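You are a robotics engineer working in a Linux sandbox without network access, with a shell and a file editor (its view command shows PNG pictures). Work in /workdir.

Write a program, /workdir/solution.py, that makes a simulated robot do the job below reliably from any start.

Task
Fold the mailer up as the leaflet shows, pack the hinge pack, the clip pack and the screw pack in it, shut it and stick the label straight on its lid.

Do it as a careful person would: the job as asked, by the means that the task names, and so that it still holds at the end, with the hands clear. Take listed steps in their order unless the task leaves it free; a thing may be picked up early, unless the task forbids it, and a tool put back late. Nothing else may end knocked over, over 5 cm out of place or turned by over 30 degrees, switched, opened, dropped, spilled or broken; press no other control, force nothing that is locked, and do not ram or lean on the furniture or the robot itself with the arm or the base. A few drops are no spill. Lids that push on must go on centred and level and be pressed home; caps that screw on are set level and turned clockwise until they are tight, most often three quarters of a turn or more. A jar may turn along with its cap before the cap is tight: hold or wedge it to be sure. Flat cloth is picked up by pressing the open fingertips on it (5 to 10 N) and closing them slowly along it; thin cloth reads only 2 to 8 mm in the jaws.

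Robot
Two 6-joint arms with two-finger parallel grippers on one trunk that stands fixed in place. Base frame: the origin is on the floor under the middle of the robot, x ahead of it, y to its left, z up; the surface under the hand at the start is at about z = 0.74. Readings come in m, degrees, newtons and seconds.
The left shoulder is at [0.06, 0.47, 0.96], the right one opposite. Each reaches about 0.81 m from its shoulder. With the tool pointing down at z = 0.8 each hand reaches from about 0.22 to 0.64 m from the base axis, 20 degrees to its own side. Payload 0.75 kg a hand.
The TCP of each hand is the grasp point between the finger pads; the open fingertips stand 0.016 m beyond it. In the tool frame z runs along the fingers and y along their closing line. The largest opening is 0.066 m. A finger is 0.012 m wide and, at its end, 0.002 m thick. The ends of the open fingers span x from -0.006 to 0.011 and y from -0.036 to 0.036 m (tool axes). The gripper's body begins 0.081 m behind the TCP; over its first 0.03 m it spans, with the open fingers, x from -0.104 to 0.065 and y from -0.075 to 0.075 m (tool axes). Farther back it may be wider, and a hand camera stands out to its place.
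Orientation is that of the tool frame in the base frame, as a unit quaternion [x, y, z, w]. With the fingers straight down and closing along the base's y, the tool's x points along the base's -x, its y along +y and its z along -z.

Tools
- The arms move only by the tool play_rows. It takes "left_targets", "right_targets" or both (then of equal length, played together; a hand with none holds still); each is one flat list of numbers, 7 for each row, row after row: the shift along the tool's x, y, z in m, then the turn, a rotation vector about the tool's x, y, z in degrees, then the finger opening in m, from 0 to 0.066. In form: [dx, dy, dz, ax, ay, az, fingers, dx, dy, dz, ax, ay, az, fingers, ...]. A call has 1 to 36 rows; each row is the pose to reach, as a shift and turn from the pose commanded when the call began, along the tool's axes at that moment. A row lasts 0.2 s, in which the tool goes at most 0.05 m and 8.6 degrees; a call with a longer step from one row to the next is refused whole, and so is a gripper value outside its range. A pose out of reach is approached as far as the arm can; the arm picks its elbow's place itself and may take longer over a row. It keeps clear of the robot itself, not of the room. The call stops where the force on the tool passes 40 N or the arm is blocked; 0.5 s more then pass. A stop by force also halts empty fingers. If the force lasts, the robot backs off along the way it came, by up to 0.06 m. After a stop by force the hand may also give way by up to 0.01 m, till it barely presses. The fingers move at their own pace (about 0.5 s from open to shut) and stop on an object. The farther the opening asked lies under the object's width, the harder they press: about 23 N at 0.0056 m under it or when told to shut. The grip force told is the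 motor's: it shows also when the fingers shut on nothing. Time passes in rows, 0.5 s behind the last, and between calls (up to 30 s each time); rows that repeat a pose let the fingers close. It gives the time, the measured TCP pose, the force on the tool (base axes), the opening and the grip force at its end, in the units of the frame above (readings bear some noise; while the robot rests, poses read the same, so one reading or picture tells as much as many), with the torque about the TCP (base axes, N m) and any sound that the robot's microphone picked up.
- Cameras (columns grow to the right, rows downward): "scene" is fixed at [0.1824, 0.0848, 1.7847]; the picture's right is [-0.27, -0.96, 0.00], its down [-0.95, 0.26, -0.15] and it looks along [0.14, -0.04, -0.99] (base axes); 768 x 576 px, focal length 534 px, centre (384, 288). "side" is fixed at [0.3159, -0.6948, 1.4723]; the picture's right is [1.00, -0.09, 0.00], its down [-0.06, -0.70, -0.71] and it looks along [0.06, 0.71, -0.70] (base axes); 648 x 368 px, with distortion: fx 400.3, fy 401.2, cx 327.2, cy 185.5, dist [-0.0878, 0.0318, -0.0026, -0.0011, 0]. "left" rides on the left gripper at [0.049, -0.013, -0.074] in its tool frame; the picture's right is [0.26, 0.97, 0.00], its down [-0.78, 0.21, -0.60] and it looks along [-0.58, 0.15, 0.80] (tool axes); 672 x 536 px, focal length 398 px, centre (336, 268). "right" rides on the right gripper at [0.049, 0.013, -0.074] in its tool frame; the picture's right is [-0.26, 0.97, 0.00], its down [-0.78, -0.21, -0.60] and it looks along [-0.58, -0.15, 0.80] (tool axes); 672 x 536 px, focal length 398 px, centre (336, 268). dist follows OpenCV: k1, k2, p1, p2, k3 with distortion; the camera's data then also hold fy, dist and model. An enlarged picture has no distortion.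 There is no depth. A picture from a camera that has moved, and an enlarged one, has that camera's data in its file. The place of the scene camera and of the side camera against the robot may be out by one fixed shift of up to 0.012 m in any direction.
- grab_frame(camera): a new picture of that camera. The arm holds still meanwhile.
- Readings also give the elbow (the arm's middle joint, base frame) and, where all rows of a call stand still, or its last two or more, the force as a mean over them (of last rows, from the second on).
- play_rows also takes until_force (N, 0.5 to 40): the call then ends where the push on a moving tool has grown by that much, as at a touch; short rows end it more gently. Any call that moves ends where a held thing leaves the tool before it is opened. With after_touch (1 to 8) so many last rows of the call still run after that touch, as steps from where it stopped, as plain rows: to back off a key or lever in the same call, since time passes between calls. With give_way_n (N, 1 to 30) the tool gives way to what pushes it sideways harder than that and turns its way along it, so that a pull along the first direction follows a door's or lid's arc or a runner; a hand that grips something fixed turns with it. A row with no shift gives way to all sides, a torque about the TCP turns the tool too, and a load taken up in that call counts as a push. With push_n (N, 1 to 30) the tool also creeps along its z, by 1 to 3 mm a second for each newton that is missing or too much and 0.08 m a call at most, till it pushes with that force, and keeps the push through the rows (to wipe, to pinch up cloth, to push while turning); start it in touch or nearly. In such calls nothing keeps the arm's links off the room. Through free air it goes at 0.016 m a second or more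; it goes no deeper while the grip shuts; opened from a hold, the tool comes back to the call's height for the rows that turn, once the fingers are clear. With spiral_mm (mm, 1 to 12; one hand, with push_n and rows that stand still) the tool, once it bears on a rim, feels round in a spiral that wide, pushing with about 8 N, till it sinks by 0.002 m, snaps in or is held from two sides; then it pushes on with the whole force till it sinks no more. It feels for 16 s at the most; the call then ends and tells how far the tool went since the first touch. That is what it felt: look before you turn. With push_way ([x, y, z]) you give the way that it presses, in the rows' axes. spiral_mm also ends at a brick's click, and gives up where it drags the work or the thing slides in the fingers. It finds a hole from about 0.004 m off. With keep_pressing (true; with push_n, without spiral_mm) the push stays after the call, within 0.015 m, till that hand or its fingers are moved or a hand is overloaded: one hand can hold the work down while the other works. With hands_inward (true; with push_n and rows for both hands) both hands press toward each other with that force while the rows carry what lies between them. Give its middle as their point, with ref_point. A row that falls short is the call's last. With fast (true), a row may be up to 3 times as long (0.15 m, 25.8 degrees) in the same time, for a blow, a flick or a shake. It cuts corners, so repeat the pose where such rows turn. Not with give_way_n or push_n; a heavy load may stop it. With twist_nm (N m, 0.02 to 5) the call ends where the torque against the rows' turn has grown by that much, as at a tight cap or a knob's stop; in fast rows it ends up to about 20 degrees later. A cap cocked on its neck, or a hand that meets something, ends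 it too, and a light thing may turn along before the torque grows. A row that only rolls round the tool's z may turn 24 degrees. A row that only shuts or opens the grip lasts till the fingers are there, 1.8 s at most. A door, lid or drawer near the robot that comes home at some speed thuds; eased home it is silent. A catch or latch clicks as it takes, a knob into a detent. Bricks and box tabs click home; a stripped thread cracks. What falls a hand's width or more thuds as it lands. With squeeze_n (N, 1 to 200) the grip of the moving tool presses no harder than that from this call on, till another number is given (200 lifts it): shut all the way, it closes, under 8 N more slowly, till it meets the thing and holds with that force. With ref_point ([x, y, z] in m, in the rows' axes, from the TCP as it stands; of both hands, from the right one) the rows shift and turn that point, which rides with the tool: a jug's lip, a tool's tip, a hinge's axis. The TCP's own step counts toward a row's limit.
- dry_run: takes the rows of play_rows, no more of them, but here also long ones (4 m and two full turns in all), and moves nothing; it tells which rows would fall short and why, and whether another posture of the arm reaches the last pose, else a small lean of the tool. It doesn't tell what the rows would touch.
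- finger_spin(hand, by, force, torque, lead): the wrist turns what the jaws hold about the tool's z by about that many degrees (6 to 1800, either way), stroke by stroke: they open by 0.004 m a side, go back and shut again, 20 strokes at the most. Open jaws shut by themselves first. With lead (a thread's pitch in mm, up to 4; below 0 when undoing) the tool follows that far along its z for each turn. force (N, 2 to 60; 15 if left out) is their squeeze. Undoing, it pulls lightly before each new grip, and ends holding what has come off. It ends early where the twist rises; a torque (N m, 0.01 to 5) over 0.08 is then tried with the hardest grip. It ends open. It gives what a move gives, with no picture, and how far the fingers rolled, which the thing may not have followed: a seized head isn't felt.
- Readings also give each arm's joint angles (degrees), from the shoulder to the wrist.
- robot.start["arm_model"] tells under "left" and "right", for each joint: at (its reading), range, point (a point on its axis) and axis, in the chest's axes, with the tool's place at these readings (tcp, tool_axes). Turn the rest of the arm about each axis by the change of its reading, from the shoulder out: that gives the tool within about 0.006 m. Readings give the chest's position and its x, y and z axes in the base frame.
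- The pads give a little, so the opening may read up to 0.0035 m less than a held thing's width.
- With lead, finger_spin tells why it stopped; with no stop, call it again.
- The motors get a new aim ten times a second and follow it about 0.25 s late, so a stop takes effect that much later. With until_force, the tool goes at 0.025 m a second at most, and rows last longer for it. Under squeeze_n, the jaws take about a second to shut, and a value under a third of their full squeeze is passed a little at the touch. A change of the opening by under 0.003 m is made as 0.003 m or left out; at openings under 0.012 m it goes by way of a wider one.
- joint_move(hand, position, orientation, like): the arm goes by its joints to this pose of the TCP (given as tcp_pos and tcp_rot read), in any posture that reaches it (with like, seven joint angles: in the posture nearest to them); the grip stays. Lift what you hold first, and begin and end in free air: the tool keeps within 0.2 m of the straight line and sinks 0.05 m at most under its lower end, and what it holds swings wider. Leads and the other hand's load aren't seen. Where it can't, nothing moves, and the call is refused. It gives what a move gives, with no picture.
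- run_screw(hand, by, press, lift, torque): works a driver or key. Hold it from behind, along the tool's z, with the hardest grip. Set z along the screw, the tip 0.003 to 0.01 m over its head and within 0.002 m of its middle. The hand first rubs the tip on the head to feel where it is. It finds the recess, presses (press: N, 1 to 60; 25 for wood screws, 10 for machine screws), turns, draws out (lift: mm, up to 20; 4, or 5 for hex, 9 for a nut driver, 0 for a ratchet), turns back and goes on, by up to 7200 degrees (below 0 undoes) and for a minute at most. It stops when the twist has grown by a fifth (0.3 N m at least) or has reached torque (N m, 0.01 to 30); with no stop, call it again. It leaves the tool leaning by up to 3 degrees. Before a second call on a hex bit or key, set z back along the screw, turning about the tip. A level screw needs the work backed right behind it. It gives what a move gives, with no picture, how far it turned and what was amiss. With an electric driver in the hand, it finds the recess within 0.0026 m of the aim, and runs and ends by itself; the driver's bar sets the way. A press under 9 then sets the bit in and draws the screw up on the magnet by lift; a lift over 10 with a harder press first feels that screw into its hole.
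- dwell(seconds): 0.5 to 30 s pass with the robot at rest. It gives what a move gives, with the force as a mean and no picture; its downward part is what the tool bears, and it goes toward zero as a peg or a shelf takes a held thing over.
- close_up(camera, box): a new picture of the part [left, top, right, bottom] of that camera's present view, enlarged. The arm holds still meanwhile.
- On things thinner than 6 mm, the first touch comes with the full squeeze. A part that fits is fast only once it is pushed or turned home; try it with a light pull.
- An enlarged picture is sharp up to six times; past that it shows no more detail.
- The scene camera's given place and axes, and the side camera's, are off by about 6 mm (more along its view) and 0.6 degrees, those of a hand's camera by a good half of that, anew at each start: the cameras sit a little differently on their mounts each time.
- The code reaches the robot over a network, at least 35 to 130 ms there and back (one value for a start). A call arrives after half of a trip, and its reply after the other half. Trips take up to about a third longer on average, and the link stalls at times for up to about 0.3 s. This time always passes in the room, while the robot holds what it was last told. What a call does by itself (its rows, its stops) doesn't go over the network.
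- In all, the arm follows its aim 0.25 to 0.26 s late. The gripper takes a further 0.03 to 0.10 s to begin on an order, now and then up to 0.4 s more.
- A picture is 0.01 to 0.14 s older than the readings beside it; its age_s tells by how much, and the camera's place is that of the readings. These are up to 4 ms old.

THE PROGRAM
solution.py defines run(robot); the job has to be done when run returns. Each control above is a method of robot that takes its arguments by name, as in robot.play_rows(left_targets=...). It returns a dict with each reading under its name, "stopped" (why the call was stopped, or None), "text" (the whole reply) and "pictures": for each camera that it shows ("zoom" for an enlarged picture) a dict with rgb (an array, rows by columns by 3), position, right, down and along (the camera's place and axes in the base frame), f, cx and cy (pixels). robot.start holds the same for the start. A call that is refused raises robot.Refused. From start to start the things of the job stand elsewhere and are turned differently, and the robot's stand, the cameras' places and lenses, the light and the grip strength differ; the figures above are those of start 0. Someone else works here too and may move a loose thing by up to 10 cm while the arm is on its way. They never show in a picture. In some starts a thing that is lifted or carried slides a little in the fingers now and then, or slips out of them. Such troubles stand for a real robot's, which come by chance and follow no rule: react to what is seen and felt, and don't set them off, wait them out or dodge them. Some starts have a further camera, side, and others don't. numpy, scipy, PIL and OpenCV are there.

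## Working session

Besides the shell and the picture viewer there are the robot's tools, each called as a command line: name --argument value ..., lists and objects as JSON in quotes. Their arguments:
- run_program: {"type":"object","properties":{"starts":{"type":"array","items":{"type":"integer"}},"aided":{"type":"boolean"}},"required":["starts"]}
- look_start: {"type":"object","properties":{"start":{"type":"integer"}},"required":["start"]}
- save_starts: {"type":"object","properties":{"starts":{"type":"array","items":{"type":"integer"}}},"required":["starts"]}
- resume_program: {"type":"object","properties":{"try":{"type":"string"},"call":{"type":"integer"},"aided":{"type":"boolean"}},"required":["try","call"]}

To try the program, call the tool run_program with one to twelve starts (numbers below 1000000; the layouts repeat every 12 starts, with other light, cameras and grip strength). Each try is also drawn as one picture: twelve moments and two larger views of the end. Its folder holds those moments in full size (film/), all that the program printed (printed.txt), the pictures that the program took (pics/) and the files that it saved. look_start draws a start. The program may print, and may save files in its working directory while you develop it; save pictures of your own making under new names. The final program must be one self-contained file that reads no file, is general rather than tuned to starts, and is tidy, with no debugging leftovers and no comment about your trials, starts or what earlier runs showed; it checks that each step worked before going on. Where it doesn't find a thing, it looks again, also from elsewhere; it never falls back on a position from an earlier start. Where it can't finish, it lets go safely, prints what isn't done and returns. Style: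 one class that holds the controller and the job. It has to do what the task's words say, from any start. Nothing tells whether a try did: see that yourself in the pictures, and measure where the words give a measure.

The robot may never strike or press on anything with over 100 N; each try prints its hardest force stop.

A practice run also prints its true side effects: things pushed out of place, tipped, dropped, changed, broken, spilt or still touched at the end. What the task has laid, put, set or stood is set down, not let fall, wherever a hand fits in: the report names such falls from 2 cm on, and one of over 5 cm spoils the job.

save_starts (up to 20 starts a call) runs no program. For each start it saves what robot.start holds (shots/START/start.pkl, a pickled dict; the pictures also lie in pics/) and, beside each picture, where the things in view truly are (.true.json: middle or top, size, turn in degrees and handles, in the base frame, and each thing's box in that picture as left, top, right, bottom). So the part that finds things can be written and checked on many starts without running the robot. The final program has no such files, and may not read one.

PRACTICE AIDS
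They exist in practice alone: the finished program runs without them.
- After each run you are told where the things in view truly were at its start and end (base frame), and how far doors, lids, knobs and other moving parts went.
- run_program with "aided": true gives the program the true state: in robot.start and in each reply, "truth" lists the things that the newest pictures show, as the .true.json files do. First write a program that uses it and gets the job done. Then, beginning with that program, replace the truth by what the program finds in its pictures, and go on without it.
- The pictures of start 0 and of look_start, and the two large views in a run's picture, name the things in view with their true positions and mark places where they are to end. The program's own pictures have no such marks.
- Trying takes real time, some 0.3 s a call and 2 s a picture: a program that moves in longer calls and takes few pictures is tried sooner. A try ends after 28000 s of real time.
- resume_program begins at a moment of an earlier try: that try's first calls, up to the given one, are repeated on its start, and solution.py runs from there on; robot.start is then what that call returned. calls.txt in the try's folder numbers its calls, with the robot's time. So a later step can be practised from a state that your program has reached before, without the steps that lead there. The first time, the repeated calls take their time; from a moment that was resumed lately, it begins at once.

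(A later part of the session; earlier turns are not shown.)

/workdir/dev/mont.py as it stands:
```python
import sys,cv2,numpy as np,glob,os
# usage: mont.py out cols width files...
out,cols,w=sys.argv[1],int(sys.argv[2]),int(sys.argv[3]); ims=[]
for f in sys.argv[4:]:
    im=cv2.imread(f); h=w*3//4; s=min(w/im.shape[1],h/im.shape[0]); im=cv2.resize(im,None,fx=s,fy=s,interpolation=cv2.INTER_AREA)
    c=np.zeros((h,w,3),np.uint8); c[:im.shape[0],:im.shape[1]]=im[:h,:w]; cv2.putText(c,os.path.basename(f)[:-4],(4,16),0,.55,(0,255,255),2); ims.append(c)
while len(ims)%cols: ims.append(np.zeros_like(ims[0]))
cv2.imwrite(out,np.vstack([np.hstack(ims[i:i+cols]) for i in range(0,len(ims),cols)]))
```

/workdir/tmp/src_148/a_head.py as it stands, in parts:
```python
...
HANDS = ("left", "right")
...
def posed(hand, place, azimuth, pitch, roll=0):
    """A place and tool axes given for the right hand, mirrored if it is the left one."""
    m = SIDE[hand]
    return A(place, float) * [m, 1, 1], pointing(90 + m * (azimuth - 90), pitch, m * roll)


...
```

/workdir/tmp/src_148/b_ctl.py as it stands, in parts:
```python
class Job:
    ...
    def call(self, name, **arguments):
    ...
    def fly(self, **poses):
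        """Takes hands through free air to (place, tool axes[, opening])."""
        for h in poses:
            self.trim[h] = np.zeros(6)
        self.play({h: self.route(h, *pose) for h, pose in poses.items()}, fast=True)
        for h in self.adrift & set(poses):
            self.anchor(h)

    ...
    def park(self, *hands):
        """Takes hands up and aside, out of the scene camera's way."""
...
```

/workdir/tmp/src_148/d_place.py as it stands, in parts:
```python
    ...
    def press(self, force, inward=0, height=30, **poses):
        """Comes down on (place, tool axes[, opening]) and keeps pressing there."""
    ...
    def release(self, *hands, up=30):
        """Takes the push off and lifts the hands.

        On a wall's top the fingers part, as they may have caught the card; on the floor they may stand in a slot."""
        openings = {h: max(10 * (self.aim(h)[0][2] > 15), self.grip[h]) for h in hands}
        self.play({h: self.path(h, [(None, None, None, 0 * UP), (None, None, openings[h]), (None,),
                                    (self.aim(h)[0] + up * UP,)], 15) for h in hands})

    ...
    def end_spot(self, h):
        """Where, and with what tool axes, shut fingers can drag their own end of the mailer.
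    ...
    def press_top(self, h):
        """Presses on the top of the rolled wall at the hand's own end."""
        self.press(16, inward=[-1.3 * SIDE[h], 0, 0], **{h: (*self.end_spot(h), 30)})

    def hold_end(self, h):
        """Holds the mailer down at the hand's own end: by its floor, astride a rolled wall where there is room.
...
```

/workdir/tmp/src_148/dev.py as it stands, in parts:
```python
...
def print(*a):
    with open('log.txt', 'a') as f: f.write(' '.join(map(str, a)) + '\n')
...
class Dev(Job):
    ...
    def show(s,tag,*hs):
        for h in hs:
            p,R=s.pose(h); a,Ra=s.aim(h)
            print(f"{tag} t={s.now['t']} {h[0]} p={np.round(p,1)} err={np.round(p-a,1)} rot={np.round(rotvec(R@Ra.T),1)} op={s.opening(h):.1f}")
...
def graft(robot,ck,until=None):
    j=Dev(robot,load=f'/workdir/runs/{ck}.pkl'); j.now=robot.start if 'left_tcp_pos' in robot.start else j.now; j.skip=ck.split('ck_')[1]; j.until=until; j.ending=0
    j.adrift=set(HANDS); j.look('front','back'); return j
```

```bash
cd /workdir && cat pic.sh; cat runs/149_start250/printed.txt | head -40; sed -n 470,545p runs/149_start250/calls.txt | tr '\n' ';'; ls runs/149_start250/pics/*zoom.png | tr '\n' ' '
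```

```text
#!/bin/bash
# pic.sh run_start cols width glob... -> tmp/a.png
cd /workdir/runs/$1; c=$2; w=$3; shift 3; python3 ../../dev/mont.py ../../tmp/a.png $c $w $(for g in "$@"; do ls $g 2>/dev/null; done)
Trouble with the back wall: stopped in row 15 (right hand): the force on the tool passed its limit at 47 N (the readings are from after the stop); the commanded pose is now the measured one
The mailer is folded, packed, shut and labelled.
470 701.2 s play_rows;471 704.4 s play_rows;472 708.4 s play_rows;473 708.5 s close_up;474 711.5 s play_rows;475 712.5 s play_rows;476 713.3 s play_rows;477 714.0 s play_rows;478 714.8 s play_rows;479 715.6 s play_rows;480 717.4 s play_rows;481 721.1 s play_rows;482 724.7 s play_rows;483 726.1 s play_rows;484 727.3 s play_rows;485 734.8 s play_rows;486 735.6 s play_rows;487 736.4 s play_rows;488 737.3 s play_rows;489 738.1 s play_rows;490 741.3 s play_rows;491 742.5 s play_rows;492 743.7 s play_rows;493 744.9 s play_rows;494 753.1 s play_rows;495 758.5 s play_rows;496 762.3 s play_rows;497 763.3 s play_rows;498 764.3 s play_rows;499 765.3 s play_rows;500 766.9 s play_rows;501 767.7 s play_rows;502 768.7 s play_rows;503 769.7 s play_rows;504 772.1 s play_rows;505 774.1 s play_rows;506 776.1 s play_rows;507 779.7 s play_rows;508 780.8 s play_rows;509 781.5 s joint_move;510 782.3 s play_rows;511 785.1 s play_rows;512 787.9 s play_rows;513 790.2 s play_rows;514 791.2 s play_rows;515 792.0 s play_rows;516 792.7 s play_rows;517 793.5 s play_rows;518 795.3 s play_rows;519 797.7 s play_rows;520 800.9 s play_rows;521 803.5 s play_rows;522 804.3 s joint_move;523 804.4 s close_up;524 809.1 s play_rows;525 810.1 s play_rows;526 810.9 s play_rows;527 811.7 s play_rows;528 812.5 s play_rows;529 813.3 s play_rows;530 814.7 s play_rows;531 816.5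 s play_rows;532 817.5 s play_rows;533 818.6 s play_rows;534 819.6 s play_rows;535 821.9 s play_rows;536 826.1 s play_rows;537 826.2 s close_up;538 829.0 s play_rows;539 830.8 s play_rows;540 831.6 s play_rows;541 832.4 s play_rows;542 833.2 s play_rows;543 834.0 s play_rows;544 835.8 s play_rows;545 838.0 s play_rows;runs/149_start250/pics/005_zoom.png runs/149_start250/pics/066_zoom.png runs/149_start250/pics/069_zoom.png runs/149_start250/pics/087_zoom.png runs/149_start250/pics/105_zoom.png runs/149_start250/pics/123_zoom.png runs/149_start250/pics/140_zoom.png runs/149_start250/pics/157_zoom.png runs/149_start250/pics/173_zoom.png runs/149_start250/pics/188_zoom.png runs/149_start250/pics/244_zoom.png runs/149_start250/pics/247_zoom.png runs/149_start250/pics/249_zoom.png runs/149_start250/pics/251_zoom.png runs/149_start250/pics/253_zoom.png runs/149_start250/pics/272_zoom.png runs/149_start250/pics/274_zoom.png runs/149_start250/pics/276_zoom.png runs/149_start250/pics/319_zoom.png runs/149_start250/pics/333_zoom.png runs/149_start250/pics/372_zoom.png runs/149_start250/pics/386_zoom.png runs/149_start250/pics/400_zoom.png runs/149_start250/pics/414_zoom.png runs/149_start250/pics/443_zoom.png runs/149_start250/pics/457_zoom.png runs/149_start250/pics/485_zoom.png runs/149_start250/pics/518_zoom.png runs/149_start250/pics/571_zoom.png runs/149_start250/pics/585_zoom.png runs/149_start250/pics/614_zoom.png runs/149_start250/pics/628_zoom.png runs/149_start250/pics/666_zoom.png runs/149_start250/pics/676_zoom.png runs/149_start250/pics/713_zoom.png runs/149_start250/pics/715_zoom.png runs/149_start250/pics/717_zoom.png runs/149_start250/pics/727_zoom.png runs/149_start250/pics/738_zoom.png runs/149_start250/pics/740_zoom.png runs/149_start250/pics/742_zoom.png runs/149_start250/pics/744_zoom.png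 runs/149_start250/pics/754_zoom.png runs/149_start250/pics/761_zoom.png runs/149_start250/pics/763_zoom.png runs/149_start250/pics/765_zoom.png runs/149_start250/pics/767_zoom.png runs/149_start250/pics/782_zoom.png runs/149_start250/pics/790_zoom.png runs/149_start250/pics/792_zoom.png runs/149_start250/pics/812_zoom.png runs/149_start250/pics/834_zoom.png runs/149_start250/pics/850_zoom.png runs/149_start250/pics/882_zoom.png runs/149_start250/pics/887_zoom.png runs/149_start250/pics/889_zoom.png runs/149_start250/pics/912_zoom.png runs/149_start250/pics/913_zoom.png runs/149_start250/pics/915_zoom.png runs/149_start250/pics/916_zoom.png runs/149_start250/pics/919_zoom.png runs/149_start250/pics/920_zoom.png runs/149_start250/pics/936_zoom.png runs/149_start250/pics/937_zoom.png runs/149_start250/pics/961_zoom.png runs/149_start250/pics/966_zoom.png 
```

View /workdir/runs/149_start250/film.png

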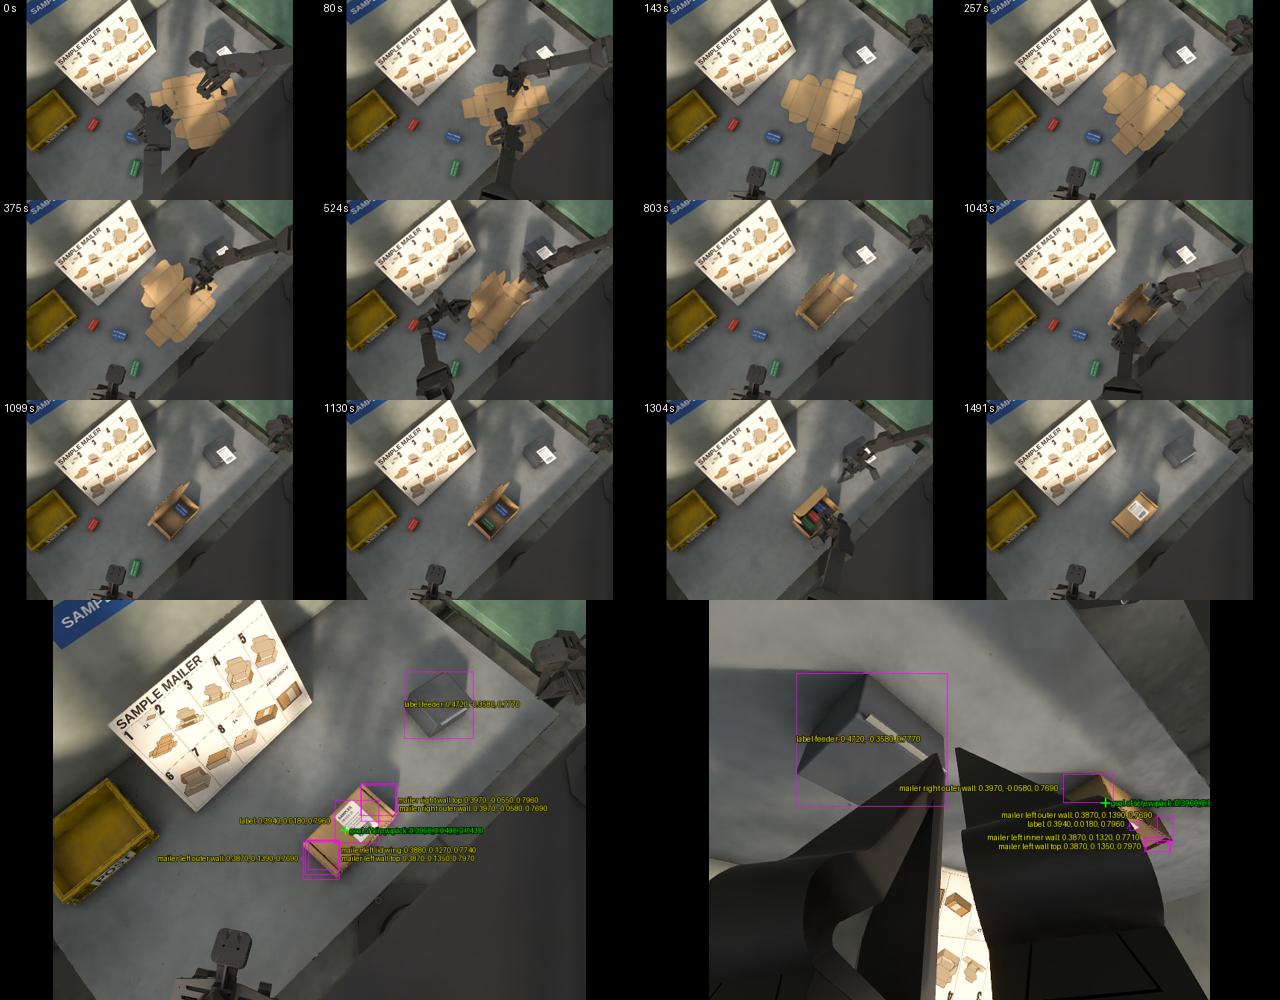

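```bash
cd /workdir && cat dev/t7.py dev/full.py src/dev.py r.sh b.sh sm.sh; grep -n "LABEL_WORK\|RIGHT_WORK\|LEFT_WORK" src/a_head.py
```

```text
def main(robot):
    j=Dev(robot); j.until='screw pack'; j.ending=0
    finish(j)
def main(robot):
    finish(Dev(robot))

import pickle, os, time, traceback
np.set_printoptions(precision=2, suppress=True, linewidth=200)
def print(*a):
    with open('log.txt', 'a') as f: f.write(' '.join(map(str, a)) + '\n')
def _enc(o):
    if isinstance(o,View): return {'__view__':{k:v for k,v in vars(o).items() if k!='soft'}}
    if isinstance(o,dict): return {k:_enc(v) for k,v in o.items()}
    if isinstance(o,(list,tuple)): return type(o)(_enc(v) for v in o)
    return o
def _dec(o):
    if isinstance(o,dict):
        if '__view__' in o:
            v=View.__new__(View); v.hand=None; v.cast=1; v.__dict__.update(o['__view__']); v.soft=cv2.GaussianBlur(v.rgb.astype(np.float32),(0,0),0.7)/v.cast; return v
        return {k:_dec(v) for k,v in o.items()}
    if isinstance(o,(list,tuple)): return type(o)(_dec(v) for v in o)
    return o
def dump(o,p): pickle.dump(_enc(o),open(p,'wb'))
def undump(p): return _dec(pickle.load(open(p,'rb')))
AB={'left':'L','right':'R','front':'f','back':'b','outer':'o','inner':'i','wall':'w','top':'t','ear':'e'}
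class Dev(Job):
    def __init__(s, robot, load=None):
        s.T={}; s.n=0; s.k=0; s.t0=time.time()
        if load:
            s.folds={}; s.cast=dict.fromkeys(('scene',*HANDS),1); s.room=ROOM; s.clicks=0; s.locked=set(); s.laid=set(); s.packs={}; s.bent={h:1 for h in HANDS}; s.__dict__.update(undump(load)); s.folds={**dict.fromkeys(list(PANELS)[1:],0.),**s.folds}; s.seen=dict(s.folds); s.robot=robot; s.k=0; s.trace=0; s.t0=time.time()
        else:
            super().__init__(robot); s.cams=dict(robot.start['pictures'])
            for t in robot.start.get('truth') or []: s.T[t['name']]=dict(t,t=0)
    def call(s,name,**a):
        r=super().call(name,**a); s.n+=1
        for t in r.get('truth') or []: s.T[t['name']]=dict(t,t=s.now['t'])
        if r.get('stopped'): print('STOP',s.n,r['stopped'])
        for l in r.get('text','').split('\n'):
            if name not in ('grab_frame','close_up') and l.strip() and not l.startswith(('t:','left_','right_','left joints','right joints','chest','truth','stops so far','stopped in')): print('TEXT',s.n,s.now['t'],l[:200])
        return r
    def play(s,plans,*a,**k):
        for h,p in plans.items():
            Q=A([r[0] for r in p])
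            if abs(Q[:,4]).min()<18 and not k.get('fast'): print('near singular',s.n,h,Q[abs(Q[:,4]).argmin()].round())
        try: super().play(plans,*a,**k)
        finally:
            if not k.get('fast'):
                print(f"~ {s.n} t={s.now['t']:.1f} "+' | '.join(f"{h[0]} p={s.pose(h)[0].round(1)} e={s.lag(h).round(1)} F={s.push[h].round(1)} op={s.opening(h):.0f}" for h in HANDS if h in plans or norm(s.push[h])>0))
    def check(s,name):
        d={k:v for k,v in s.__dict__.items() if k!='robot'}; dump(d,f'ck_{name}.pkl'); print(f'== checkpoint {name} call {s.n} t={s.now["t"]}')
    def show(s,tag,*hs):
        for h in hs:
            p,R=s.pose(h); a,Ra=s.aim(h)
            print(f"{tag} t={s.now['t']} {h[0]} p={np.round(p,1)} err={np.round(p-a,1)} rot={np.round(rotvec(R@Ra.T),1)} op={s.opening(h):.1f}")
    def snap(s,name,cams=('scene',),at=(0,30,30),size=420):
        s.k+=1
        for c in cams:
            if c in HANDS: p=s.call('grab_frame',camera=c)['pictures'][c]
            else:
                C=View(s.cams[c]); P=s.world(at); u,v=C.pixel(P); hh,ww=C.rgb.shape[:2]
                w=min(size*C.f/norm(P-C.place)/2,ww/2,hh/2*4/3); h=w*.75; u=np.clip(u,w,ww-w); v=np.clip(v,h,hh-h)
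                p=s.call('close_up',camera=c,box=[int(u-w),int(v-h),int(u+w),int(v+h)])['pictures']['zoom']
            cv2.imwrite(f's{s.k:03d}_{name}_{c}.png'.replace(' ','_'),p['rgb'][:,:,::-1])
        s.state(name)
    def state(s,tag=''):
        o=[]
        for n,t in sorted(s.T.items()):
            if 'now' in t and t['t']>=s.now['t']-.01 and abs(t['now'])>.5: o.append(''.join(AB.get(w,w) for w in n.split()[1:])+f"={t['now']:.0f}")
        m=s.T.get('mailer')
        if m: print(f'  #{s.k}',tag,'box',np.round(s.local(A(m['centre'])*1000)),round(wrap(m['yaw']-s.yaw)),'tilt',m['tilt'],'' if m['t']>=s.now['t']-.01 else '(old)',' '.join(o))
def run(robot):
    try: main(robot)
    except Exception: print("\n".join(l[:160] for l in traceback.format_exc().split("\n") if "^^" not in l))
def lower(place,tool,g):
    y=tool[:,1]*np.sign(tool[2,1]); return A(place,float)+y*(g/2+2)
def _ang(s,tag='',*cams):
    if not s.T: return
    s.snap(str(tag),cams=[c for c in ('side','scene') if c in s.cams]+list(cams),size=440)
Dev.ang=_ang
def _angle(s,name):
    s.call('grab_frame',camera='scene'); t=s.T.get('mailer '+name)
    return round(t['now'],1) if t and t['t']>=s.now['t']-.01 else None
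Dev.angle=_angle
NAMES={'front':'front wall','back':'back wall','lid':'lid','tuck':'tuck flap'}
for m_,n_ in ((-1,'left'),(1,'right')):
    for k_,t_ in (('front ear','front ear'),('back ear','back ear'),('wing','lid wing'),('outer','outer wall'),('top','wall top'),('inner','inner wall')): NAMES[k_,m_]=n_+' '+t_
def _true(s): return {k:s.T['mailer '+n]['now'] for k,n in NAMES.items() if 'mailer '+n in s.T and s.T['mailer '+n]['t']>=s.now['t']-.01}
Dev.true=_true
def _keep(s,name,view,doubt=()):
    s.k+=1; cv2.imwrite(f's{s.k:03d}_{name}.png',view.rgb[:,:,::-1])
    dump(dict(hid=s.hidden(view),doubt=doubt,view=view,T=s.T,true=s.true(),origin=s.origin,yaw=s.yaw,folds=dict(s.folds),table=s.table),f'g{s.k:03d}_{name}.pkl')
Dev.keep=_keep
def load(robot,name='cal',run='024'):
    import glob
    F=[(abs(undump(f)['now']['t']-robot.start['t']),f) for f in glob.glob(f'/workdir/runs/{run}_start*/ck_{name}.pkl')]
    print('load',min(F)); return Dev(robot,load=min(F)[1])
def _fit(j,v,doubt=()):
    before=j.origin,j.yaw,dict(j.folds); j.lastview=None
    q=Job.fit(j,v,doubt); j.lastq=q
    if j.T:
        after=j.origin,j.yaw,j.folds; j.origin,j.yaw,j.folds=before
        j.call("grab_frame",camera="scene"); j.keep('_'.join(map(nm,doubt))[:30] or 'look',v,doubt); j.origin,j.yaw,j.folds=after; j.state('look')
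    else:
        j.k+=1; cv2.imwrite(f's{j.k:03d}_look.png',v.rgb[:,:,::-1])
        dump(dict(hid=j.hidden(v),doubt=doubt,view=v,T={},true={},origin=before[0],yaw=before[1],folds=before[2],table=j.table),f'g{j.k:03d}_look.pkl')
    T=j.true()
    print('     fit',round(q,3),j.origin[:2].round(1),round(j.yaw,1),' '.join(f"{nm(k)}={a:.0f}"+(f"({T[k]:.0f})" if k in T else '') for k,a in j.folds.items() if k in doubt or k in ('front','back') or (k[0] in ('top','inner') and ('outer',k[1]) in doubt)))
    return q
Dev.fit=_fit
def nm(k): return k if isinstance(k,str) else k[0].replace(' ear','E')+'LR'[k[1]>0]

class Enough(Exception): pass
def _attempts(j,what,tries):
    skip=getattr(j,'skip',None); first=0
    if getattr(j,'ending',0): raise Enough
    if skip: j.skip=None; first=int(skip[-1])
    if getattr(j,'until',None) and j.until in what: j.ending=1
    for a in range(first,tries):
        print('=====',what,a,j.n,j.now['t']); j.check(f'{what}{a}'.replace(' ','_')); yield a
Dev.attempts=_attempts
def _skipper(name):
    def f(j,*a,**k):
        skip=getattr(j,'skip',None)
        if skip and not (name=='achieve' and a[0].replace(' ','_')==skip[:-1]): return
        return getattr(Job,name)(j,*a,**k)
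    setattr(Dev,name,f)
for n_ in ('achieve','get_ready','view_room','make_room','locate'): _skipper(n_)
def resume(robot,until=None):
    import glob
    F=sorted((abs(float(l.split('t=')[1])-robot.start['t']),f,l.split()[2]) for f in glob.glob('/workdir/runs/*/log.txt') if f>'/workdir/runs/089' for l in open(f) if l.startswith('== checkpoint') and l.split()[2][-1].isdigit())
    T=robot.start['t']; G=[]
    for d,f,n in F:
        if d>40: break
        c=undump(os.path.dirname(f)+f'/ck_{n}.pkl'); L=open(os.path.dirname(f)+'/calls.txt').read().split('\n') if os.path.exists(os.path.dirname(f)+'/calls.txt') else []
        if any(l.startswith(f"{c['n']} {T:.1f} s") for l in L): G.append((d,os.path.dirname(f)+f'/ck_{n}.pkl',n))
    F=sorted(G,key=lambda g:g[1])[::-1]
    print('resume',F[0]); j=Dev(robot,load=F[0][1]); j.skip=F[0][2]; j.until=until; j.ending=0
    return j
def finish(j):
    try: j.work(); print('ALL DONE')
    except Enough: print('ENOUGH')
    except Trouble as t:
        print('NOT DONE',j.todo,t); j.let_go()
    j.snap('end',size=400); j.check('end')
def graft(robot,ck,until=None):
    j=Dev(robot,load=f'/workdir/runs/{ck}.pkl'); j.now=robot.start if 'left_tcp_pos' in robot.start else j.now; j.skip=ck.split('ck_')[1]; j.until=until; j.ending=0
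    j.adrift=set(HANDS); j.look('front','back'); return j
#!/bin/bash
# r.sh 'until' : build a solution that resumes at the matching checkpoint and stops after that step
cd /workdir; echo "def main(robot):
    finish(resume(robot, ${1:+\"$1\"}))" > dev/r.py; ./b.sh dev/r.py
#!/bin/bash
cd /workdir; cat src/[a-y]_*.py src/dev.py $1 > solution.py; python3 -m py_compile solution.py; date +%T
#!/bin/bash
# summary of all starts of a run number
cd /workdir; for d in $(ls -d runs/$1_start* | sort -V); do echo "--- $d"; grep -E '^=====|^Trouble|^NOT DONE|^ALL DONE|Error|^labelled|^clicks [^2]|^slide|STOP.*(force|block)' $d/log.txt | sed -E 's/^===== (the )?(.*) 0 [0-9]+ [0-9.]+$/\2;/; s/^===== (the )?(.*) ([1-9]) ([0-9]+) [0-9.]+$/**\2 \3@\4;/' | cut -c1-150 | tr '\n' ' ' | sed -E 's/raising the lid; front wall; back wall;/walls;/; s/(left|right) ears; (left|right) side wall; (left|right) inner wall;/\1 end;/g'; echo; done
44:HOME, LEFT_WORK, RIGHT_WORK, LABEL_WORK = A([(338, -15.0), (386, -15), (380, 40), (394, 40)])
```

```bash
cd /workdir && ./b.sh dev/full.py
```

```text
10:14:34
```

run_program --starts '[250]' --aided true

```text
start 250: the program ran to its end; ended at 1513 s after 1067 calls; force stops 0; side effects: none; picture: runs/150_start250/film.png
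truly, at the start (base frame, m): mailer middle [0.409, -0.11, 0.741], turned 58.0 degrees; hinge pack middle [0.45, 0.251, 0.748], turned -151.0 degrees; mailer inside top [0.406, -0.108, 0.743], turned 58.0 degrees; clip pack middle [0.342, 0.339, 0.748], turned -58.0 degrees; screw pack middle [0.627, 0.353, 0.748], turned -71.0 degrees; label middle [0.432, -0.352, 0.815], turned -99.0 degrees; mailer back wall middle [0.339, -0.067, 0.741], turned to -0.0 degrees (shut 90.0, open 0.0); mailer lid middle [0.272, -0.025, 0.741], turned to -0.0 degrees (shut 90.0, open 0.0); mailer right lid wing middle [0.327, 0.066, 0.741], turned to 0.0 degrees (shut 90.0, open 0.0); mailer left back ear middle [0.278, -0.169, 0.741], turned to 0.0 degrees (shut 90.0, open 0.0); mailer left outer wall middle [0.343, -0.217, 0.741], turned to -0.0 degrees (shut 90.0, open 0.0); mailer left lid wing middle [0.215, -0.116, 0.741], turned to 0.0 degrees (shut 90.0, open 0.0); mailer right back ear middle [0.403, 0.033, 0.741], turned to 0.0 degrees (shut 90.0, open 0.0); mailer front wall middle [0.478, -0.153, 0.741], turned to 0.0 degrees (shut 90.0, open 0.0); mailer right outer wall middle [0.475, -0.003, 0.741], turned to -0.0 degrees (shut 90.0, open 0.0); mailer left wall top middle [0.326, -0.243, 0.741], turned to 0.0 degrees (shut 90.0, open 0.0)
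truly, at the end (base frame, m): mailer middle [0.395, 0.031, 0.741], turned -86.0 degrees; hinge pack middle [0.397, -0.012, 0.751], turned -176.0 degrees; mailer inside top [0.399, 0.031, 0.743], turned -86.0 degrees; clip pack middle [0.399, 0.084, 0.751], turned -176.0 degrees; screw pack middle [0.398, 0.036, 0.751], turned 3.0 degrees; label middle [0.398, 0.011, 0.796], turned -86.0 degrees; label feeder middle [0.472, -0.358, 0.777], turned -99.0 degrees; mailer left wall top middle [0.389, 0.126, 0.796], turned to 93.4 degrees (shut 90.0, open 0.0); mailer left front ear middle [0.358, 0.124, 0.768], turned to 89.5 degrees (shut 90.0, open 0.0); mailer left outer wall middle [0.389, 0.129, 0.769], turned to 89.5 degrees (shut 90.0, open 0.0); mailer left inner wall middle [0.389, 0.122, 0.769], turned to 85.8 degrees (shut 90.0, open 0.0); mailer left lid wing middle [0.39, 0.116, 0.774], turned to 95.8 degrees (shut 90.0, open 0.0); mailer left back ear middle [0.419, 0.128, 0.767], turned to 89.5 degrees (shut 90.0, open 0.0); mailer right wall top middle [0.401, -0.064, 0.796], turned to 93.7 degrees (shut 90.0, open 0.0); mailer right front ear middle [0.37, -0.066, 0.768], turned to 89.5 degrees (shut 90.0, open 0.0); mailer right outer wall middle [0.401, -0.067, 0.769], turned to 89.5 degrees (shut 90.0, open 0.0)
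truly, parts that move: mailer back wall turns from 90 (shut) to 0 (open) degrees: -0 at the start, -0 to 145.2 on the way, 91 at the end; mailer lid turns from 90 (shut) to 0 (open) degrees: -0 at the start, -5.9 to 91.5 on the way, 91.5 at the end; mailer right lid wing turns from 90 (shut) to 0 (open) degrees: 0 at the start, -1 to 168.1 on the way, 100.3 at the end; mailer left back ear turns from 90 (shut) to 0 (open) degrees: 0 at the start, -46.3 to 142.6 on the way, 89.5 at the end; mailer left outer wall turns from 90 (shut) to 0 (open) degrees: -0 at the start, -0 to 93.1 on the way, 89.5 at the end; mailer left lid wing turns from 90 (shut) to 0 (open) degrees: 0 at the start, -0.8 to 160.8 on the way, 95.8 at the end; mailer right back ear turns from 90 (shut) to 0 (open) degrees: 0 at the start, -46.3 to 143.5 on the way, 89.5 at the end; mailer front wall turns from 90 (shut) to 0 (open) degrees: 0 at the start, 0 to 152.9 on the way, 89.4 at the end
```

```bash
cd /workdir && cp tmp/final_149.py solution.py; ./sm.sh 150; awk '/===== the left inner wall/,/===== the right ears/' runs/150_start250/log.txt | cut -c1-200; grep -n "Lwt=" runs/150_start250/log.txt | sed -E 's/.*#([0-9]+) (\S+).*(Lwt=[0-9-]+).*/\1 \2 \3/' | tr '\n' ';'
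```

```text
--- runs/150_start250
slide hinge pack [445.76 249.7  756.62] [500.   290.   756.62] walls; **back wall 1@393; left end; right end; hinge pack; clip pack; screw pack; tuck flap; left wing; right wing; shutting the lid; Trouble with shutting the lid: the lid does not go down **shutting the lid 1@925; label; labelled (array([21.16,  3.1 , 56.23]), np.float64(0.7215014089059935)) 1.0 pressing the label down; ALL DONE 
===== the left inner wall 0 514 712.6
== checkpoint the_left_inner_wall0 call 514 t=712.6
~ 516 t=716.8 r p=[ 74.8 -17.   10.3] e=[-3.2 -3.  -0.7] F=[0. 0. 0.] op=0
~ 517 t=717.5 r p=[ 80.4 -15.2   9.1] e=[ 2.4 -1.2 -1.9] F=[0. 0. 0.] op=0
~ 518 t=718.3 r p=[ 77.9 -13.6  11.2] e=[-0.1  0.4  0.2] F=[0. 0. 0.] op=0
~ 519 t=720.1 r p=[ 78.2 -14.3   1.3] e=[ 0.2 -0.3 -1.7] F=[  0.   0. -18.] op=0
  #27 held box [-0.  5.  1.] 0 tilt 0  bw=77 fw=79 Lfe=85 Rbe=-24 Rfe=-27 Riw=1 Rwt=-1
~ 524 t=727.7 l p=[-71.7  51.2  72. ] e=[-1.7  2.8  2.6] F=[ 0.  -0.8 -0.1] op=0 | r p=[ 78.3 -14.6   1.3] e=[ 0.3 -0.6 -1.7] F=[  0.    0.7 -18. ] op=0
nudged t=727.7 l p=[-71.7  51.2  72. ] err=[-1.7  2.8  2.6] rot=[ 0.2 -0.   0.1] op=0.0
  #28  box [-0.  3.  1.] 1 tilt 0  fw=79 Lbe=88 Liw=16 Llidwing=-1 Lwt=38 Rbe=-24 Rfe=-27 Rwt=-1
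~ 527 t=729.3 l p=[-70.9  85.7  62.3] e=[-0.9 -0.   0.5] F=[0. 0. 0.] op=0 | r p=[ 78.2 -14.6   1.3] e=[ 0.2 -0.6 -1.7] F=[  0.   0. -18.] op=0
~ 528 t=730.5 l p=[-117.7  109.8   88.8] e=[-0.1 -0.3 -0.2] F=[0. 0. 0.] op=0 | r p=[ 78.2 -14.6   1.3] e=[ 0.2 -0.6 -1.7] F=[  0.   0. -18.] op=0
~ 530 t=738.8 l p=[-39.5 -66.4  63.6] e=[ 0.5 -3.  -0.4] F=[0. 0. 0.] op=30 | r p=[ 78.1 -14.6   1.3] e=[ 0.1 -0.6 -1.7] F=[  0.   0. -18.] op=0
~ 531 t=739.6 l p=[-41.5 -62.4  62.8] e=[-1.5  1.  -1.2] F=[0. 0. 0.] op=30 | r p=[ 78.1 -14.6   1.3] e=[ 0.1 -0.6 -1.7] F=[  0.   0. -18.] op=0
~ 532 t=742.8 l p=[-39.3 -39.   42.6] e=[ 0.7 -7.  -1.4] F=[0.  0.3 0. ] op=31 | r p=[ 78.3 -14.5   1.3] e=[ 0.3 -0.5 -1.7] F=[  0.   -0.2 -18. ] op=0
nudged t=742.8 l p=[-39.3 -39.   42.6] err=[ 0.7 -7.  -1.4] rot=[-0.5  0.6 -0.7] op=30.6
  #29  box [-0.  4.  1.] 0 tilt 0  fw=92 Lbe=86 Lfe=88 Liw=16 Low=49 Lwt=38 Rbe=-24 Rfe=-27 Rwt=-1
~ 535 t=744.2 l p=[-41.  -61.3  43.2] e=[-1.   1.7 -0.8] F=[0. 0. 0.] op=30 | r p=[ 78.4 -14.5   1.3] e=[ 0.4 -0.5 -1.7] F=[  0.   0. -18.] op=0
~ 536 t=745.4 l p=[-40.6 -67.2  43.7] e=[-0.6  1.8 -0.3] F=[0. 0. 0.] op=30 | r p=[ 78.4 -14.5   1.3] e=[ 0.4 -0.5 -1.7] F=[  0.   0. -18.] op=0
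  more 1.8 0.2
~ 537 t=746.4 l p=[-39.9 -68.6  44.1] e=[0.1 0.4 0.1] F=[ 0.  -0.2  0. ] op=30 | r p=[ 78.4 -14.5   1.3] e=[ 0.4 -0.5 -1.7] F=[  0.    0.1 -18. ] op=0
drawn t=746.4 l p=[-39.9 -68.6  44.1] err=[0.1 0.4 0.1] rot=[-0.   0.1  0.1] op=30.1
  #30  box [-0.  4.  1.] 0 tilt 0  bw=89 fw=89 Lfe=85 Liw=16 Low=49 Rbe=-24 Rfe=-27 Riw=1 Rwt=-1
~ 540 t=747.8 l p=[-39.5 -53.3  89.2] e=[0.5 3.7 0.2] F=[0. 0. 0.] op=30 | r p=[ 78.4 -14.5   1.3] e=[ 0.4 -0.5 -1.7] F=[  0.   0. -18.] op=0
  #31 left box [-0.  4.  1.] 0 tilt 0  bw=89 fw=89 Lfe=85 Liw=16 Rbe=-24 Rfe=-27 Riw=1 Rwt=-1
tip [-119.66    0.    100.07]
~ 545 t=761.5 l p=[-82.2 -19.7  50.5] e=[ 1.7 -2.9  1.5] F=[ 2.5  0.  -4. ] op=31 | r p=[ 78.7 -14.4   1.3] e=[ 0.7 -0.4 -1.7] F=[ -2.   0. -18.] op=0
  #32 rolled box [-0.  4.  1.] 0 tilt 0  fw=88 Lbe=94 Lfe=94 Liw=28 Low=91 Lwt=78 Rbe=-24 Rfe=-27 Rwt=-1
~ 548 t=764.9 l p=[-83.8 -17.6  12.1] e=[ 1.2 -0.6  0.3] F=[0. 0. 0.] op=28 | r p=[ 78.8 -14.4   1.3] e=[ 0.8 -0.4 -1.7] F=[  0.   0. -18.] op=0
  #33 down box [-0.  4.  1.] 0 tilt 0  fw=88 Lbe=92 Lfe=92 Liw=57 Low=90 Lwt=99 Rbe=-24 Rfe=-27 Rwt=-1
~ 551 t=766.3 l p=[-86.3 -17.4  12.2] e=[ 2.2 -0.5  0.4] F=[0. 0. 0.] op=23 | r p=[ 78.5 -14.8   1.1] e=[ 0.5 -0.8 -1.9] F=[  0.   0. -18.] op=0
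~ 552 t=767.4 l p=[-88.3 -17.4  12.6] e=[ 2.7 -0.5  0.8] F=[0. 0. 0.] op=19 | r p=[ 78.5 -14.8   1.1] e=[ 0.5 -0.8 -1.9] F=[  0.   0. -18.] op=0
~ 553 t=768.4 l p=[-90.9 -17.5  13.2] e=[ 2.1 -0.5  1.3] F=[0. 0. 0.] op=14 | r p=[ 78.5 -14.7   1.1] e=[ 0.5 -0.7 -1.9] F=[  0.   0. -18.] op=0
~ 554 t=769.4 l p=[-92.7 -17.3  13.3] e=[ 0.8 -0.3  1.3] F=[0. 0. 0.] op=10 | r p=[ 78.5 -14.7   1.1] e=[ 0.5 -0.7 -1.9] F=[  0.   0. -18.] op=0
~ 555 t=770.4 l p=[-93.2 -17.4  13.2] e=[-1.2 -0.4  1.2] F=[0. 0. 0.] op=9 | r p=[ 78.6 -14.7   1.1] e=[ 0.6 -0.7 -1.9] F=[  0.   0. -18.] op=0
  #34 pinched box [1. 4. 1.] 0 tilt 0  fw=87 Lbe=90 Lfe=90 Liw=108 Low=90 Lwt=72 Rbe=-24 Rfe=-27 Rwt=-1
~ 558 t=771.6 l p=[-93.2 -17.3  13.1] e=[-1.2 -0.3  1.2] F=[0. 0. 0.] op=9 | r p=[ 78.6 -14.7   1.1] e=[ 0.6 -0.7 -1.9] F=[  0.   0. -18.] op=0
TEXT 559 774.0 heard: click, click
~ 559 t=774.0 l p=[-93.2 -19.    5.2] e=[-1.2 -2.  -6.8] F=[  0.   0. -16.] op=9 | r p=[ 78.5 -14.7   1.1] e=[ 0.5 -0.7 -1.9] F=[  0.   0. -18.] op=0
  #35 pushed box [1. 4. 1.] 0 tilt 0  fw=88 Lbe=90 Lfe=90 Liw=100 Low=90 Lwt=81 Rbe=-24 Rfe=-27 Rwt=-1
~ 562 t=777.1 l p=[-92.1 -17.   82.2] e=[-0.1 -0.1  0.3] F=[0. 0. 0.] op=30 | r p=[ 78.5 -14.8   1.1] e=[ 0.5 -0.8 -1.9] F=[  0.   0. -18.] op=0
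~ 564 t=779.0 l p=[-92.7 -13.6  70.8] e=[0.3 0.4 0.8] F=[0. 0. 0.] op=0 | r p=[ 78.5 -14.8   1.1] e=[ 0.5 -0.8 -1.9] F=[  0.   0. -18.] op=0
~ 565 t=781.9 l p=[-93.7 -14.6  57.5] e=[-0.7 -0.6 -0.5] F=[  0.   0. -15.] op=0 | r p=[ 78.4 -14.7   1. ] e=[ 0.4 -0.7 -2. ] F=[  0.   0. -18.] op=0
  #36 locked box [1. 4. 1.] 0 tilt 0  fw=88 Lbe=90 Lfe=89 Liw=98 Llidwing=6 Low=90 Lwt=81 Rfe=-27 Rwt=-1
~ 568 t=784.9 l p=[-93.7 -13.5 118.7] e=[-0.7  0.5  0.7] F=[0. 0. 0.] op=10 | r p=[ 78.5 -14.8   1.1] e=[ 0.5 -0.8 -1.9] F=[  0.   0. -18.] op=0
clicks 2
~ 570 t=788.2 l p=[-86.2 -28.   68.9] e=[-0.2 -0.  -0.1] F=[0. 0. 0.] op=30 | r p=[ 78.5 -14.8   1.1] e=[ 0.5 -0.8 -1.9] F=[  0.   0. -18.] op=0
~ 571 t=790.0 l p=[-84.4 -28.2  60.4] e=[ 1.6 -0.2 -0.6] F=[  1.3   0.  -16. ] op=29 | r p=[ 78.4 -14.7   1.1] e=[ 0.4 -0.7 -1.9] F=[  0.   0. -18.] op=0
  #37 seated box [1. 4. 1.] 0 tilt 0  fw=88 Lbe=89 Lfe=89 Liw=85 Llidwing=6 Low=90 Lwt=95 Rfe=-27 Rwt=-1
~ 574 t=792.6 l p=[-86.7 -26.6  91.1] e=[-0.7  1.4  0.1] F=[0. 0. 0.] op=30 | r p=[ 78.5 -14.8   1.1] e=[ 0.5 -0.8 -1.9] F=[  0.   0. -18.] op=0
~ 575 t=795.9 r p=[ 78.9 -13.5  87.5] e=[0.9 0.5 2.5] F=[0. 0. 0.] op=0
  #38 look box [1. 6. 2.] 0 tilt 0  Lfe=90 Llidwing=6 Lwt=95 Rbe=-24 Rfe=-27 Riw=1 Rwt=-1
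     fit 0.997 [389.2 -15.5] -86.1 front=88 back=88 outerL=90 topL=90(95) innerL=90
aside [380.  90.]
===== the right ears 0 578 798.3
21 cranked Lwt=1;22 under Lwt=1;23 upright Lwt=8;24 top Lwt=13;25 top Lwt=66;26 look Lwt=38;370:  #28  box [-0.  3.  1.] 1 tilt 0  fw=79 Lbe=88 Liw=16 Llidwing=-1 Lwt=38 Rbe=-24 Rfe=-27 Rwt=-1;377:  #29  box [-0.  4.  1.] 0 tilt 0  fw=92 Lbe=86 Lfe=88 Liw=16 Low=49 Lwt=38 Rbe=-24 Rfe=-27 Rwt=-1;32 rolled Lwt=78;33 down Lwt=99;34 pinched Lwt=72;35 pushed Lwt=81;36 locked Lwt=81;37 seated Lwt=95;38 look Lwt=95;39 look Lwt=94;40 held Lwt=94;446:  #41  box [0. 6. 1.] 0 tilt 0  fw=88 Lbe=90 Lfe=90 Liw=86 Low=90 Lwt=94 Rbe=-24 Rfe=160 Rwt=-1;452:  #42  box [0. 6. 1.] 0 tilt 0  bw=89 Lbe=90 Lfe=90 Liw=86 Low=90 Lwt=94 Rbe=144 Rfe=94;43 look Lwt=94;44 look Lwt=94;45 held Lwt=94;46 cranked Lwt=94;47 under Lwt=94;48 upright Lwt=94;49 top Lwt=94;50 top Lwt=94;51 look Lwt=94;52 look Lwt=94;53 held Lwt=94;54 rolled Lwt=94;55 down Lwt=94;56 pinched Lwt=94;57 pushed Lwt=94;58 locked Lwt=94;59 seated Lwt=94;60 look Lwt=94;61 look Lwt=94;62 look Lwt=94;63 look Lwt=94;64 look Lwt=94;65 look Lwt=94;66 look Lwt=94;69 tuck Lwt=94;70 look Lwt=94;71 look Lwt=94;672:  #73  box [1. 6. 1.] 0 tilt 0  fw=90 Lbe=89 Lfe=90 Liw=86 Llidwing=161 Low=90 Lwt=94 lid=-4 Rfe=90 tuckflap=66;74 look Lwt=94;75 held Lwt=94;77 look Lwt=94;79 look Lwt=94;80 look Lwt=94;81 look Lwt=94;90 look Lwt=94;91 look Lwt=94;92 look Lwt=94;93 look Lwt=94;770:  #94  box [-0.  5.  1.] 0 tilt 0  bw=91 fw=89 Lwt=94 lid=92 Rbe=90 Rfe=90 Riw=86 Rlidwing=100 Row=90 Rwt=94 tuckflap=88;95 look Lwt=94;779:  #96  box [-0.  5.  1.] 0 tilt 0  bw=91 fw=89 Lwt=94 lid=92 Rbe=90 Rfe=90 Riw=86 Rlidwing=100 Row=90 Rwt=94 tuckflap=88;97 look Lwt=93;98 look Lwt=93;99 look Lwt=93;100 look Lwt=93;101 end Lwt=93;
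```

```bash
cd /workdir && cat > solution.py <<'E'
def run(robot):
    r = robot.grab_frame(camera="scene")
    for t in r.get("truth") or []:
        if "left" in t["name"] and "now" in t:
            print(t["name"], round(t["now"], 1))
E
```

```text
(no output)
```

resume_program --try "149_start250" --call 523 --aided true

```text
start 250: the program ran to its end; ended at 805 s after 1 calls; force stops 1, the hardest at 47 N; side effects: none; picture: runs/151_start250/film.png
truly, at the start (base frame, m): mailer middle [0.409, -0.11, 0.741], turned 58.0 degrees; hinge pack middle [0.45, 0.251, 0.748], turned -151.0 degrees; mailer inside top [0.406, -0.108, 0.743], turned 58.0 degrees; clip pack middle [0.342, 0.339, 0.748], turned -58.0 degrees; screw pack middle [0.627, 0.353, 0.748], turned -71.0 degrees; label middle [0.432, -0.352, 0.815], turned -99.0 degrees; mailer back wall middle [0.339, -0.067, 0.741], turned to -0.0 degrees (shut 90.0, open 0.0); mailer lid middle [0.272, -0.025, 0.741], turned to -0.0 degrees (shut 90.0, open 0.0); mailer right lid wing middle [0.327, 0.066, 0.741], turned to 0.0 degrees (shut 90.0, open 0.0); mailer left back ear middle [0.278, -0.169, 0.741], turned to 0.0 degrees (shut 90.0, open 0.0); mailer left outer wall middle [0.343, -0.217, 0.741], turned to -0.0 degrees (shut 90.0, open 0.0); mailer left lid wing middle [0.215, -0.116, 0.741], turned to 0.0 degrees (shut 90.0, open 0.0); mailer right back ear middle [0.403, 0.033, 0.741], turned to 0.0 degrees (shut 90.0, open 0.0); mailer front wall middle [0.478, -0.153, 0.741], turned to 0.0 degrees (shut 90.0, open 0.0); mailer right outer wall middle [0.475, -0.003, 0.741], turned to -0.0 degrees (shut 90.0, open 0.0); mailer left wall top middle [0.326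, -0.243, 0.741], turned to 0.0 degrees (shut 90.0, open 0.0)
truly, at the end (base frame, m): mailer middle [0.395, -0.017, 0.741], turned -87.0 degrees; hinge pack middle [0.505, 0.293, 0.748], turned -151.0 degrees; mailer inside top [0.399, -0.017, 0.743], turned -87.0 degrees; clip pack middle [0.342, 0.339, 0.748], turned -58.0 degrees; screw pack middle [0.627, 0.353, 0.748], turned -71.0 degrees; label middle [0.432, -0.352, 0.815], turned -99.0 degrees; label feeder middle [0.472, -0.358, 0.777], turned -99.0 degrees; mailer right inner wall middle [0.406, -0.204, 0.742], turned to 0.5 degrees (shut 90.0, open 0.0); mailer right front ear middle [0.34, -0.138, 0.767], turned to -19.2 degrees (shut 90.0, open 0.0); mailer right wall top middle [0.405, -0.174, 0.742], turned to -0.5 degrees (shut 90.0, open 0.0); mailer right lid wing middle [0.46, -0.12, 0.85], turned to 0.1 degrees (shut 90.0, open 0.0); mailer left lid wing middle [0.443, 0.092, 0.85], turned to 11.7 degrees (shut 90.0, open 0.0); mailer right outer wall middle [0.403, -0.143, 0.742], turned to 0.1 degrees (shut 90.0, open 0.0); mailer left wall top middle [0.389, 0.078, 0.797], turned to 79.4 degrees (shut 90.0, open 0.0); mailer right back ear middle [0.462, -0.131, 0.767], turned to -12.8 degrees (shut 90.0, open 0.0); mailer left front ear middle [0.358, 0.076, 0.768], turned to 89.5 degrees (shut 90.0, open 0.0)
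truly, parts that move: mailer back wall turns from 90 (shut) to 0 (open) degrees: -0 at the start, -0.1 to 148.2 on the way, 88.1 at the end; mailer lid turns from 90 (shut) to 0 (open) degrees: -0 at the start, -0.3 to 7.9 on the way, -0.2 at the end; mailer right lid wing turns from 90 (shut) to 0 (open) degrees: 0 at the start, 0 to 0.2 on the way, 0.1 at the end; mailer left back ear turns from 90 (shut) to 0 (open) degrees: 0 at the start, -27.9 to 140.6 on the way, 89.5 at the end; mailer left outer wall turns from 90 (shut) to 0 (open) degrees: -0 at the start, -0 to 93.5 on the way, 89.6 at the end; mailer left lid wing turns from 90 (shut) to 0 (open) degrees: 0 at the start, 0 to 32.9 on the way, 11.7 at the end; mailer right back ear turns from 90 (shut) to 0 (open) degrees: 0 at the start, -27.9 to 0.1 on the way, -12.8 at the end; mailer front wall turns from 90 (shut) to 0 (open) degrees: 0 at the start, 0 to 149.4 on the way, 88 at the end
mailer left lid wing 11.7
mailer left wall top 79.4
mailer left front ear 89.5
```

```bash
cd /workdir && cat > dev/e90.py <<'E'
def main(robot):
    j=graft(robot,'150_start250/ck_the_right_ears0'); j.skip=None
    j.ang('start','left')
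    j.fly(left=(*posed("left",(20,-20,120),0+180+180,55),66)) if 0 else None
    j.hold_end('right')
    j.press_top('left'); j.show('p16','left'); j.ang('p16','left')
    j.call('dwell',seconds=2); j.ang('dwell')
    j.release('left'); j.ang('rel')
    j.press(22, inward=[1.3,0,0], left=(*j.end_spot('left'),30)); j.show('p22','left'); j.ang('p22','left')
    j.release('left'); j.ang('rel')
    j.release('right'); j.park(*HANDS); j.ang('end')
E
./b.sh dev/e90.py
```

```text
11:10:07
```

resume_program --try "149_start250" --call 523 --aided true

```text
start 250: the program ran to its end; ended at 850 s after 48 calls; force stops 0; side effects: none; picture: runs/152_start250/film.png
truly, at the start (base frame, m): mailer middle [0.409, -0.11, 0.741], turned 58.0 degrees; hinge pack middle [0.45, 0.251, 0.748], turned -151.0 degrees; mailer inside top [0.406, -0.108, 0.743], turned 58.0 degrees; clip pack middle [0.342, 0.339, 0.748], turned -58.0 degrees; screw pack middle [0.627, 0.353, 0.748], turned -71.0 degrees; label middle [0.432, -0.352, 0.815], turned -99.0 degrees; mailer back wall middle [0.339, -0.067, 0.741], turned to -0.0 degrees (shut 90.0, open 0.0); mailer lid middle [0.272, -0.025, 0.741], turned to -0.0 degrees (shut 90.0, open 0.0); mailer right lid wing middle [0.327, 0.066, 0.741], turned to 0.0 degrees (shut 90.0, open 0.0); mailer left back ear middle [0.278, -0.169, 0.741], turned to 0.0 degrees (shut 90.0, open 0.0); mailer left outer wall middle [0.343, -0.217, 0.741], turned to -0.0 degrees (shut 90.0, open 0.0); mailer left lid wing middle [0.215, -0.116, 0.741], turned to 0.0 degrees (shut 90.0, open 0.0); mailer right back ear middle [0.403, 0.033, 0.741], turned to 0.0 degrees (shut 90.0, open 0.0); mailer front wall middle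 [0.478, -0.153, 0.741], turned to 0.0 degrees (shut 90.0, open 0.0); mailer right outer wall middle [0.475, -0.003, 0.741], turned to -0.0 degrees (shut 90.0, open 0.0); mailer left wall top middle [0.326, -0.243, 0.741], turned to 0.0 degrees (shut 90.0, open 0.0)
truly, at the end (base frame, m): mailer middle [0.396, -0.017, 0.742], turned -87.0 degrees; hinge pack middle [0.505, 0.293, 0.748], turned -151.0 degrees; mailer inside top [0.4, -0.016, 0.743], turned -87.0 degrees; clip pack middle [0.342, 0.339, 0.748], turned -58.0 degrees; screw pack middle [0.627, 0.353, 0.748], turned -71.0 degrees; label middle [0.432, -0.352, 0.815], turned -99.0 degrees; label feeder middle [0.472, -0.358, 0.777], turned -99.0 degrees; mailer right inner wall middle [0.407, -0.203, 0.742], turned to 0.5 degrees (shut 90.0, open 0.0); mailer right front ear middle [0.34, -0.137, 0.767], turned to -19.2 degrees (shut 90.0, open 0.0); mailer right wall top middle [0.405, -0.173, 0.742], turned to -0.5 degrees (shut 90.0, open 0.0); mailer right lid wing middle [0.46, -0.12, 0.85], turned to 0.1 degrees (shut 90.0, open 0.0); mailer left lid wing middle [0.443, 0.093, 0.85], turned to 11.7 degrees (shut 90.0, open 0.0); mailer right outer wall middle [0.404, -0.142, 0.742], turned to 0.1 degrees (shut 90.0, open 0.0); mailer right back ear middle [0.463, -0.131, 0.767], turned to -12.8 degrees (shut 90.0, open 0.0); mailer left wall top middle [0.39, 0.078, 0.796], turned to 95.0 degrees (shut 90.0, open 0.0); mailer left front ear middle [0.359, 0.076, 0.768], turned to 89.5 degrees (shut 90.0, open 0.0)
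truly, parts that move: mailer back wall turns from 90 (shut) to 0 (open) degrees: -0 at the start, -0 to 88 on the way, 88 at the end; mailer lid turns from 90 (shut) to 0 (open) degrees: -0 at the start, -0.2 to -0 on the way, -0.2 at the end; mailer right lid wing turns from 90 (shut) to 0 (open) degrees: 0 at the start, 0 to 0.1 on the way, 0.1 at the end; mailer left back ear turns from 90 (shut) to 0 (open) degrees: 0 at the start, 0 to 0 on the way, 0 at the end; mailer left outer wall turns from 90 (shut) to 0 (open) degrees: -0 at the start, -0 to 89.6 on the way, 89.5 at the end; mailer left lid wing turns from 90 (shut) to 0 (open) degrees: 0 at the start, 0 to 11.7 on the way, 11.7 at the end; mailer right back ear turns from 90 (shut) to 0 (open) degrees: 0 at the start, -12.8 to 0 on the way, -12.8 at the end; mailer front wall turns from 90 (shut) to 0 (open) degrees: 0 at the start, 0 to 88.1 on the way, 88.1 at the end
```

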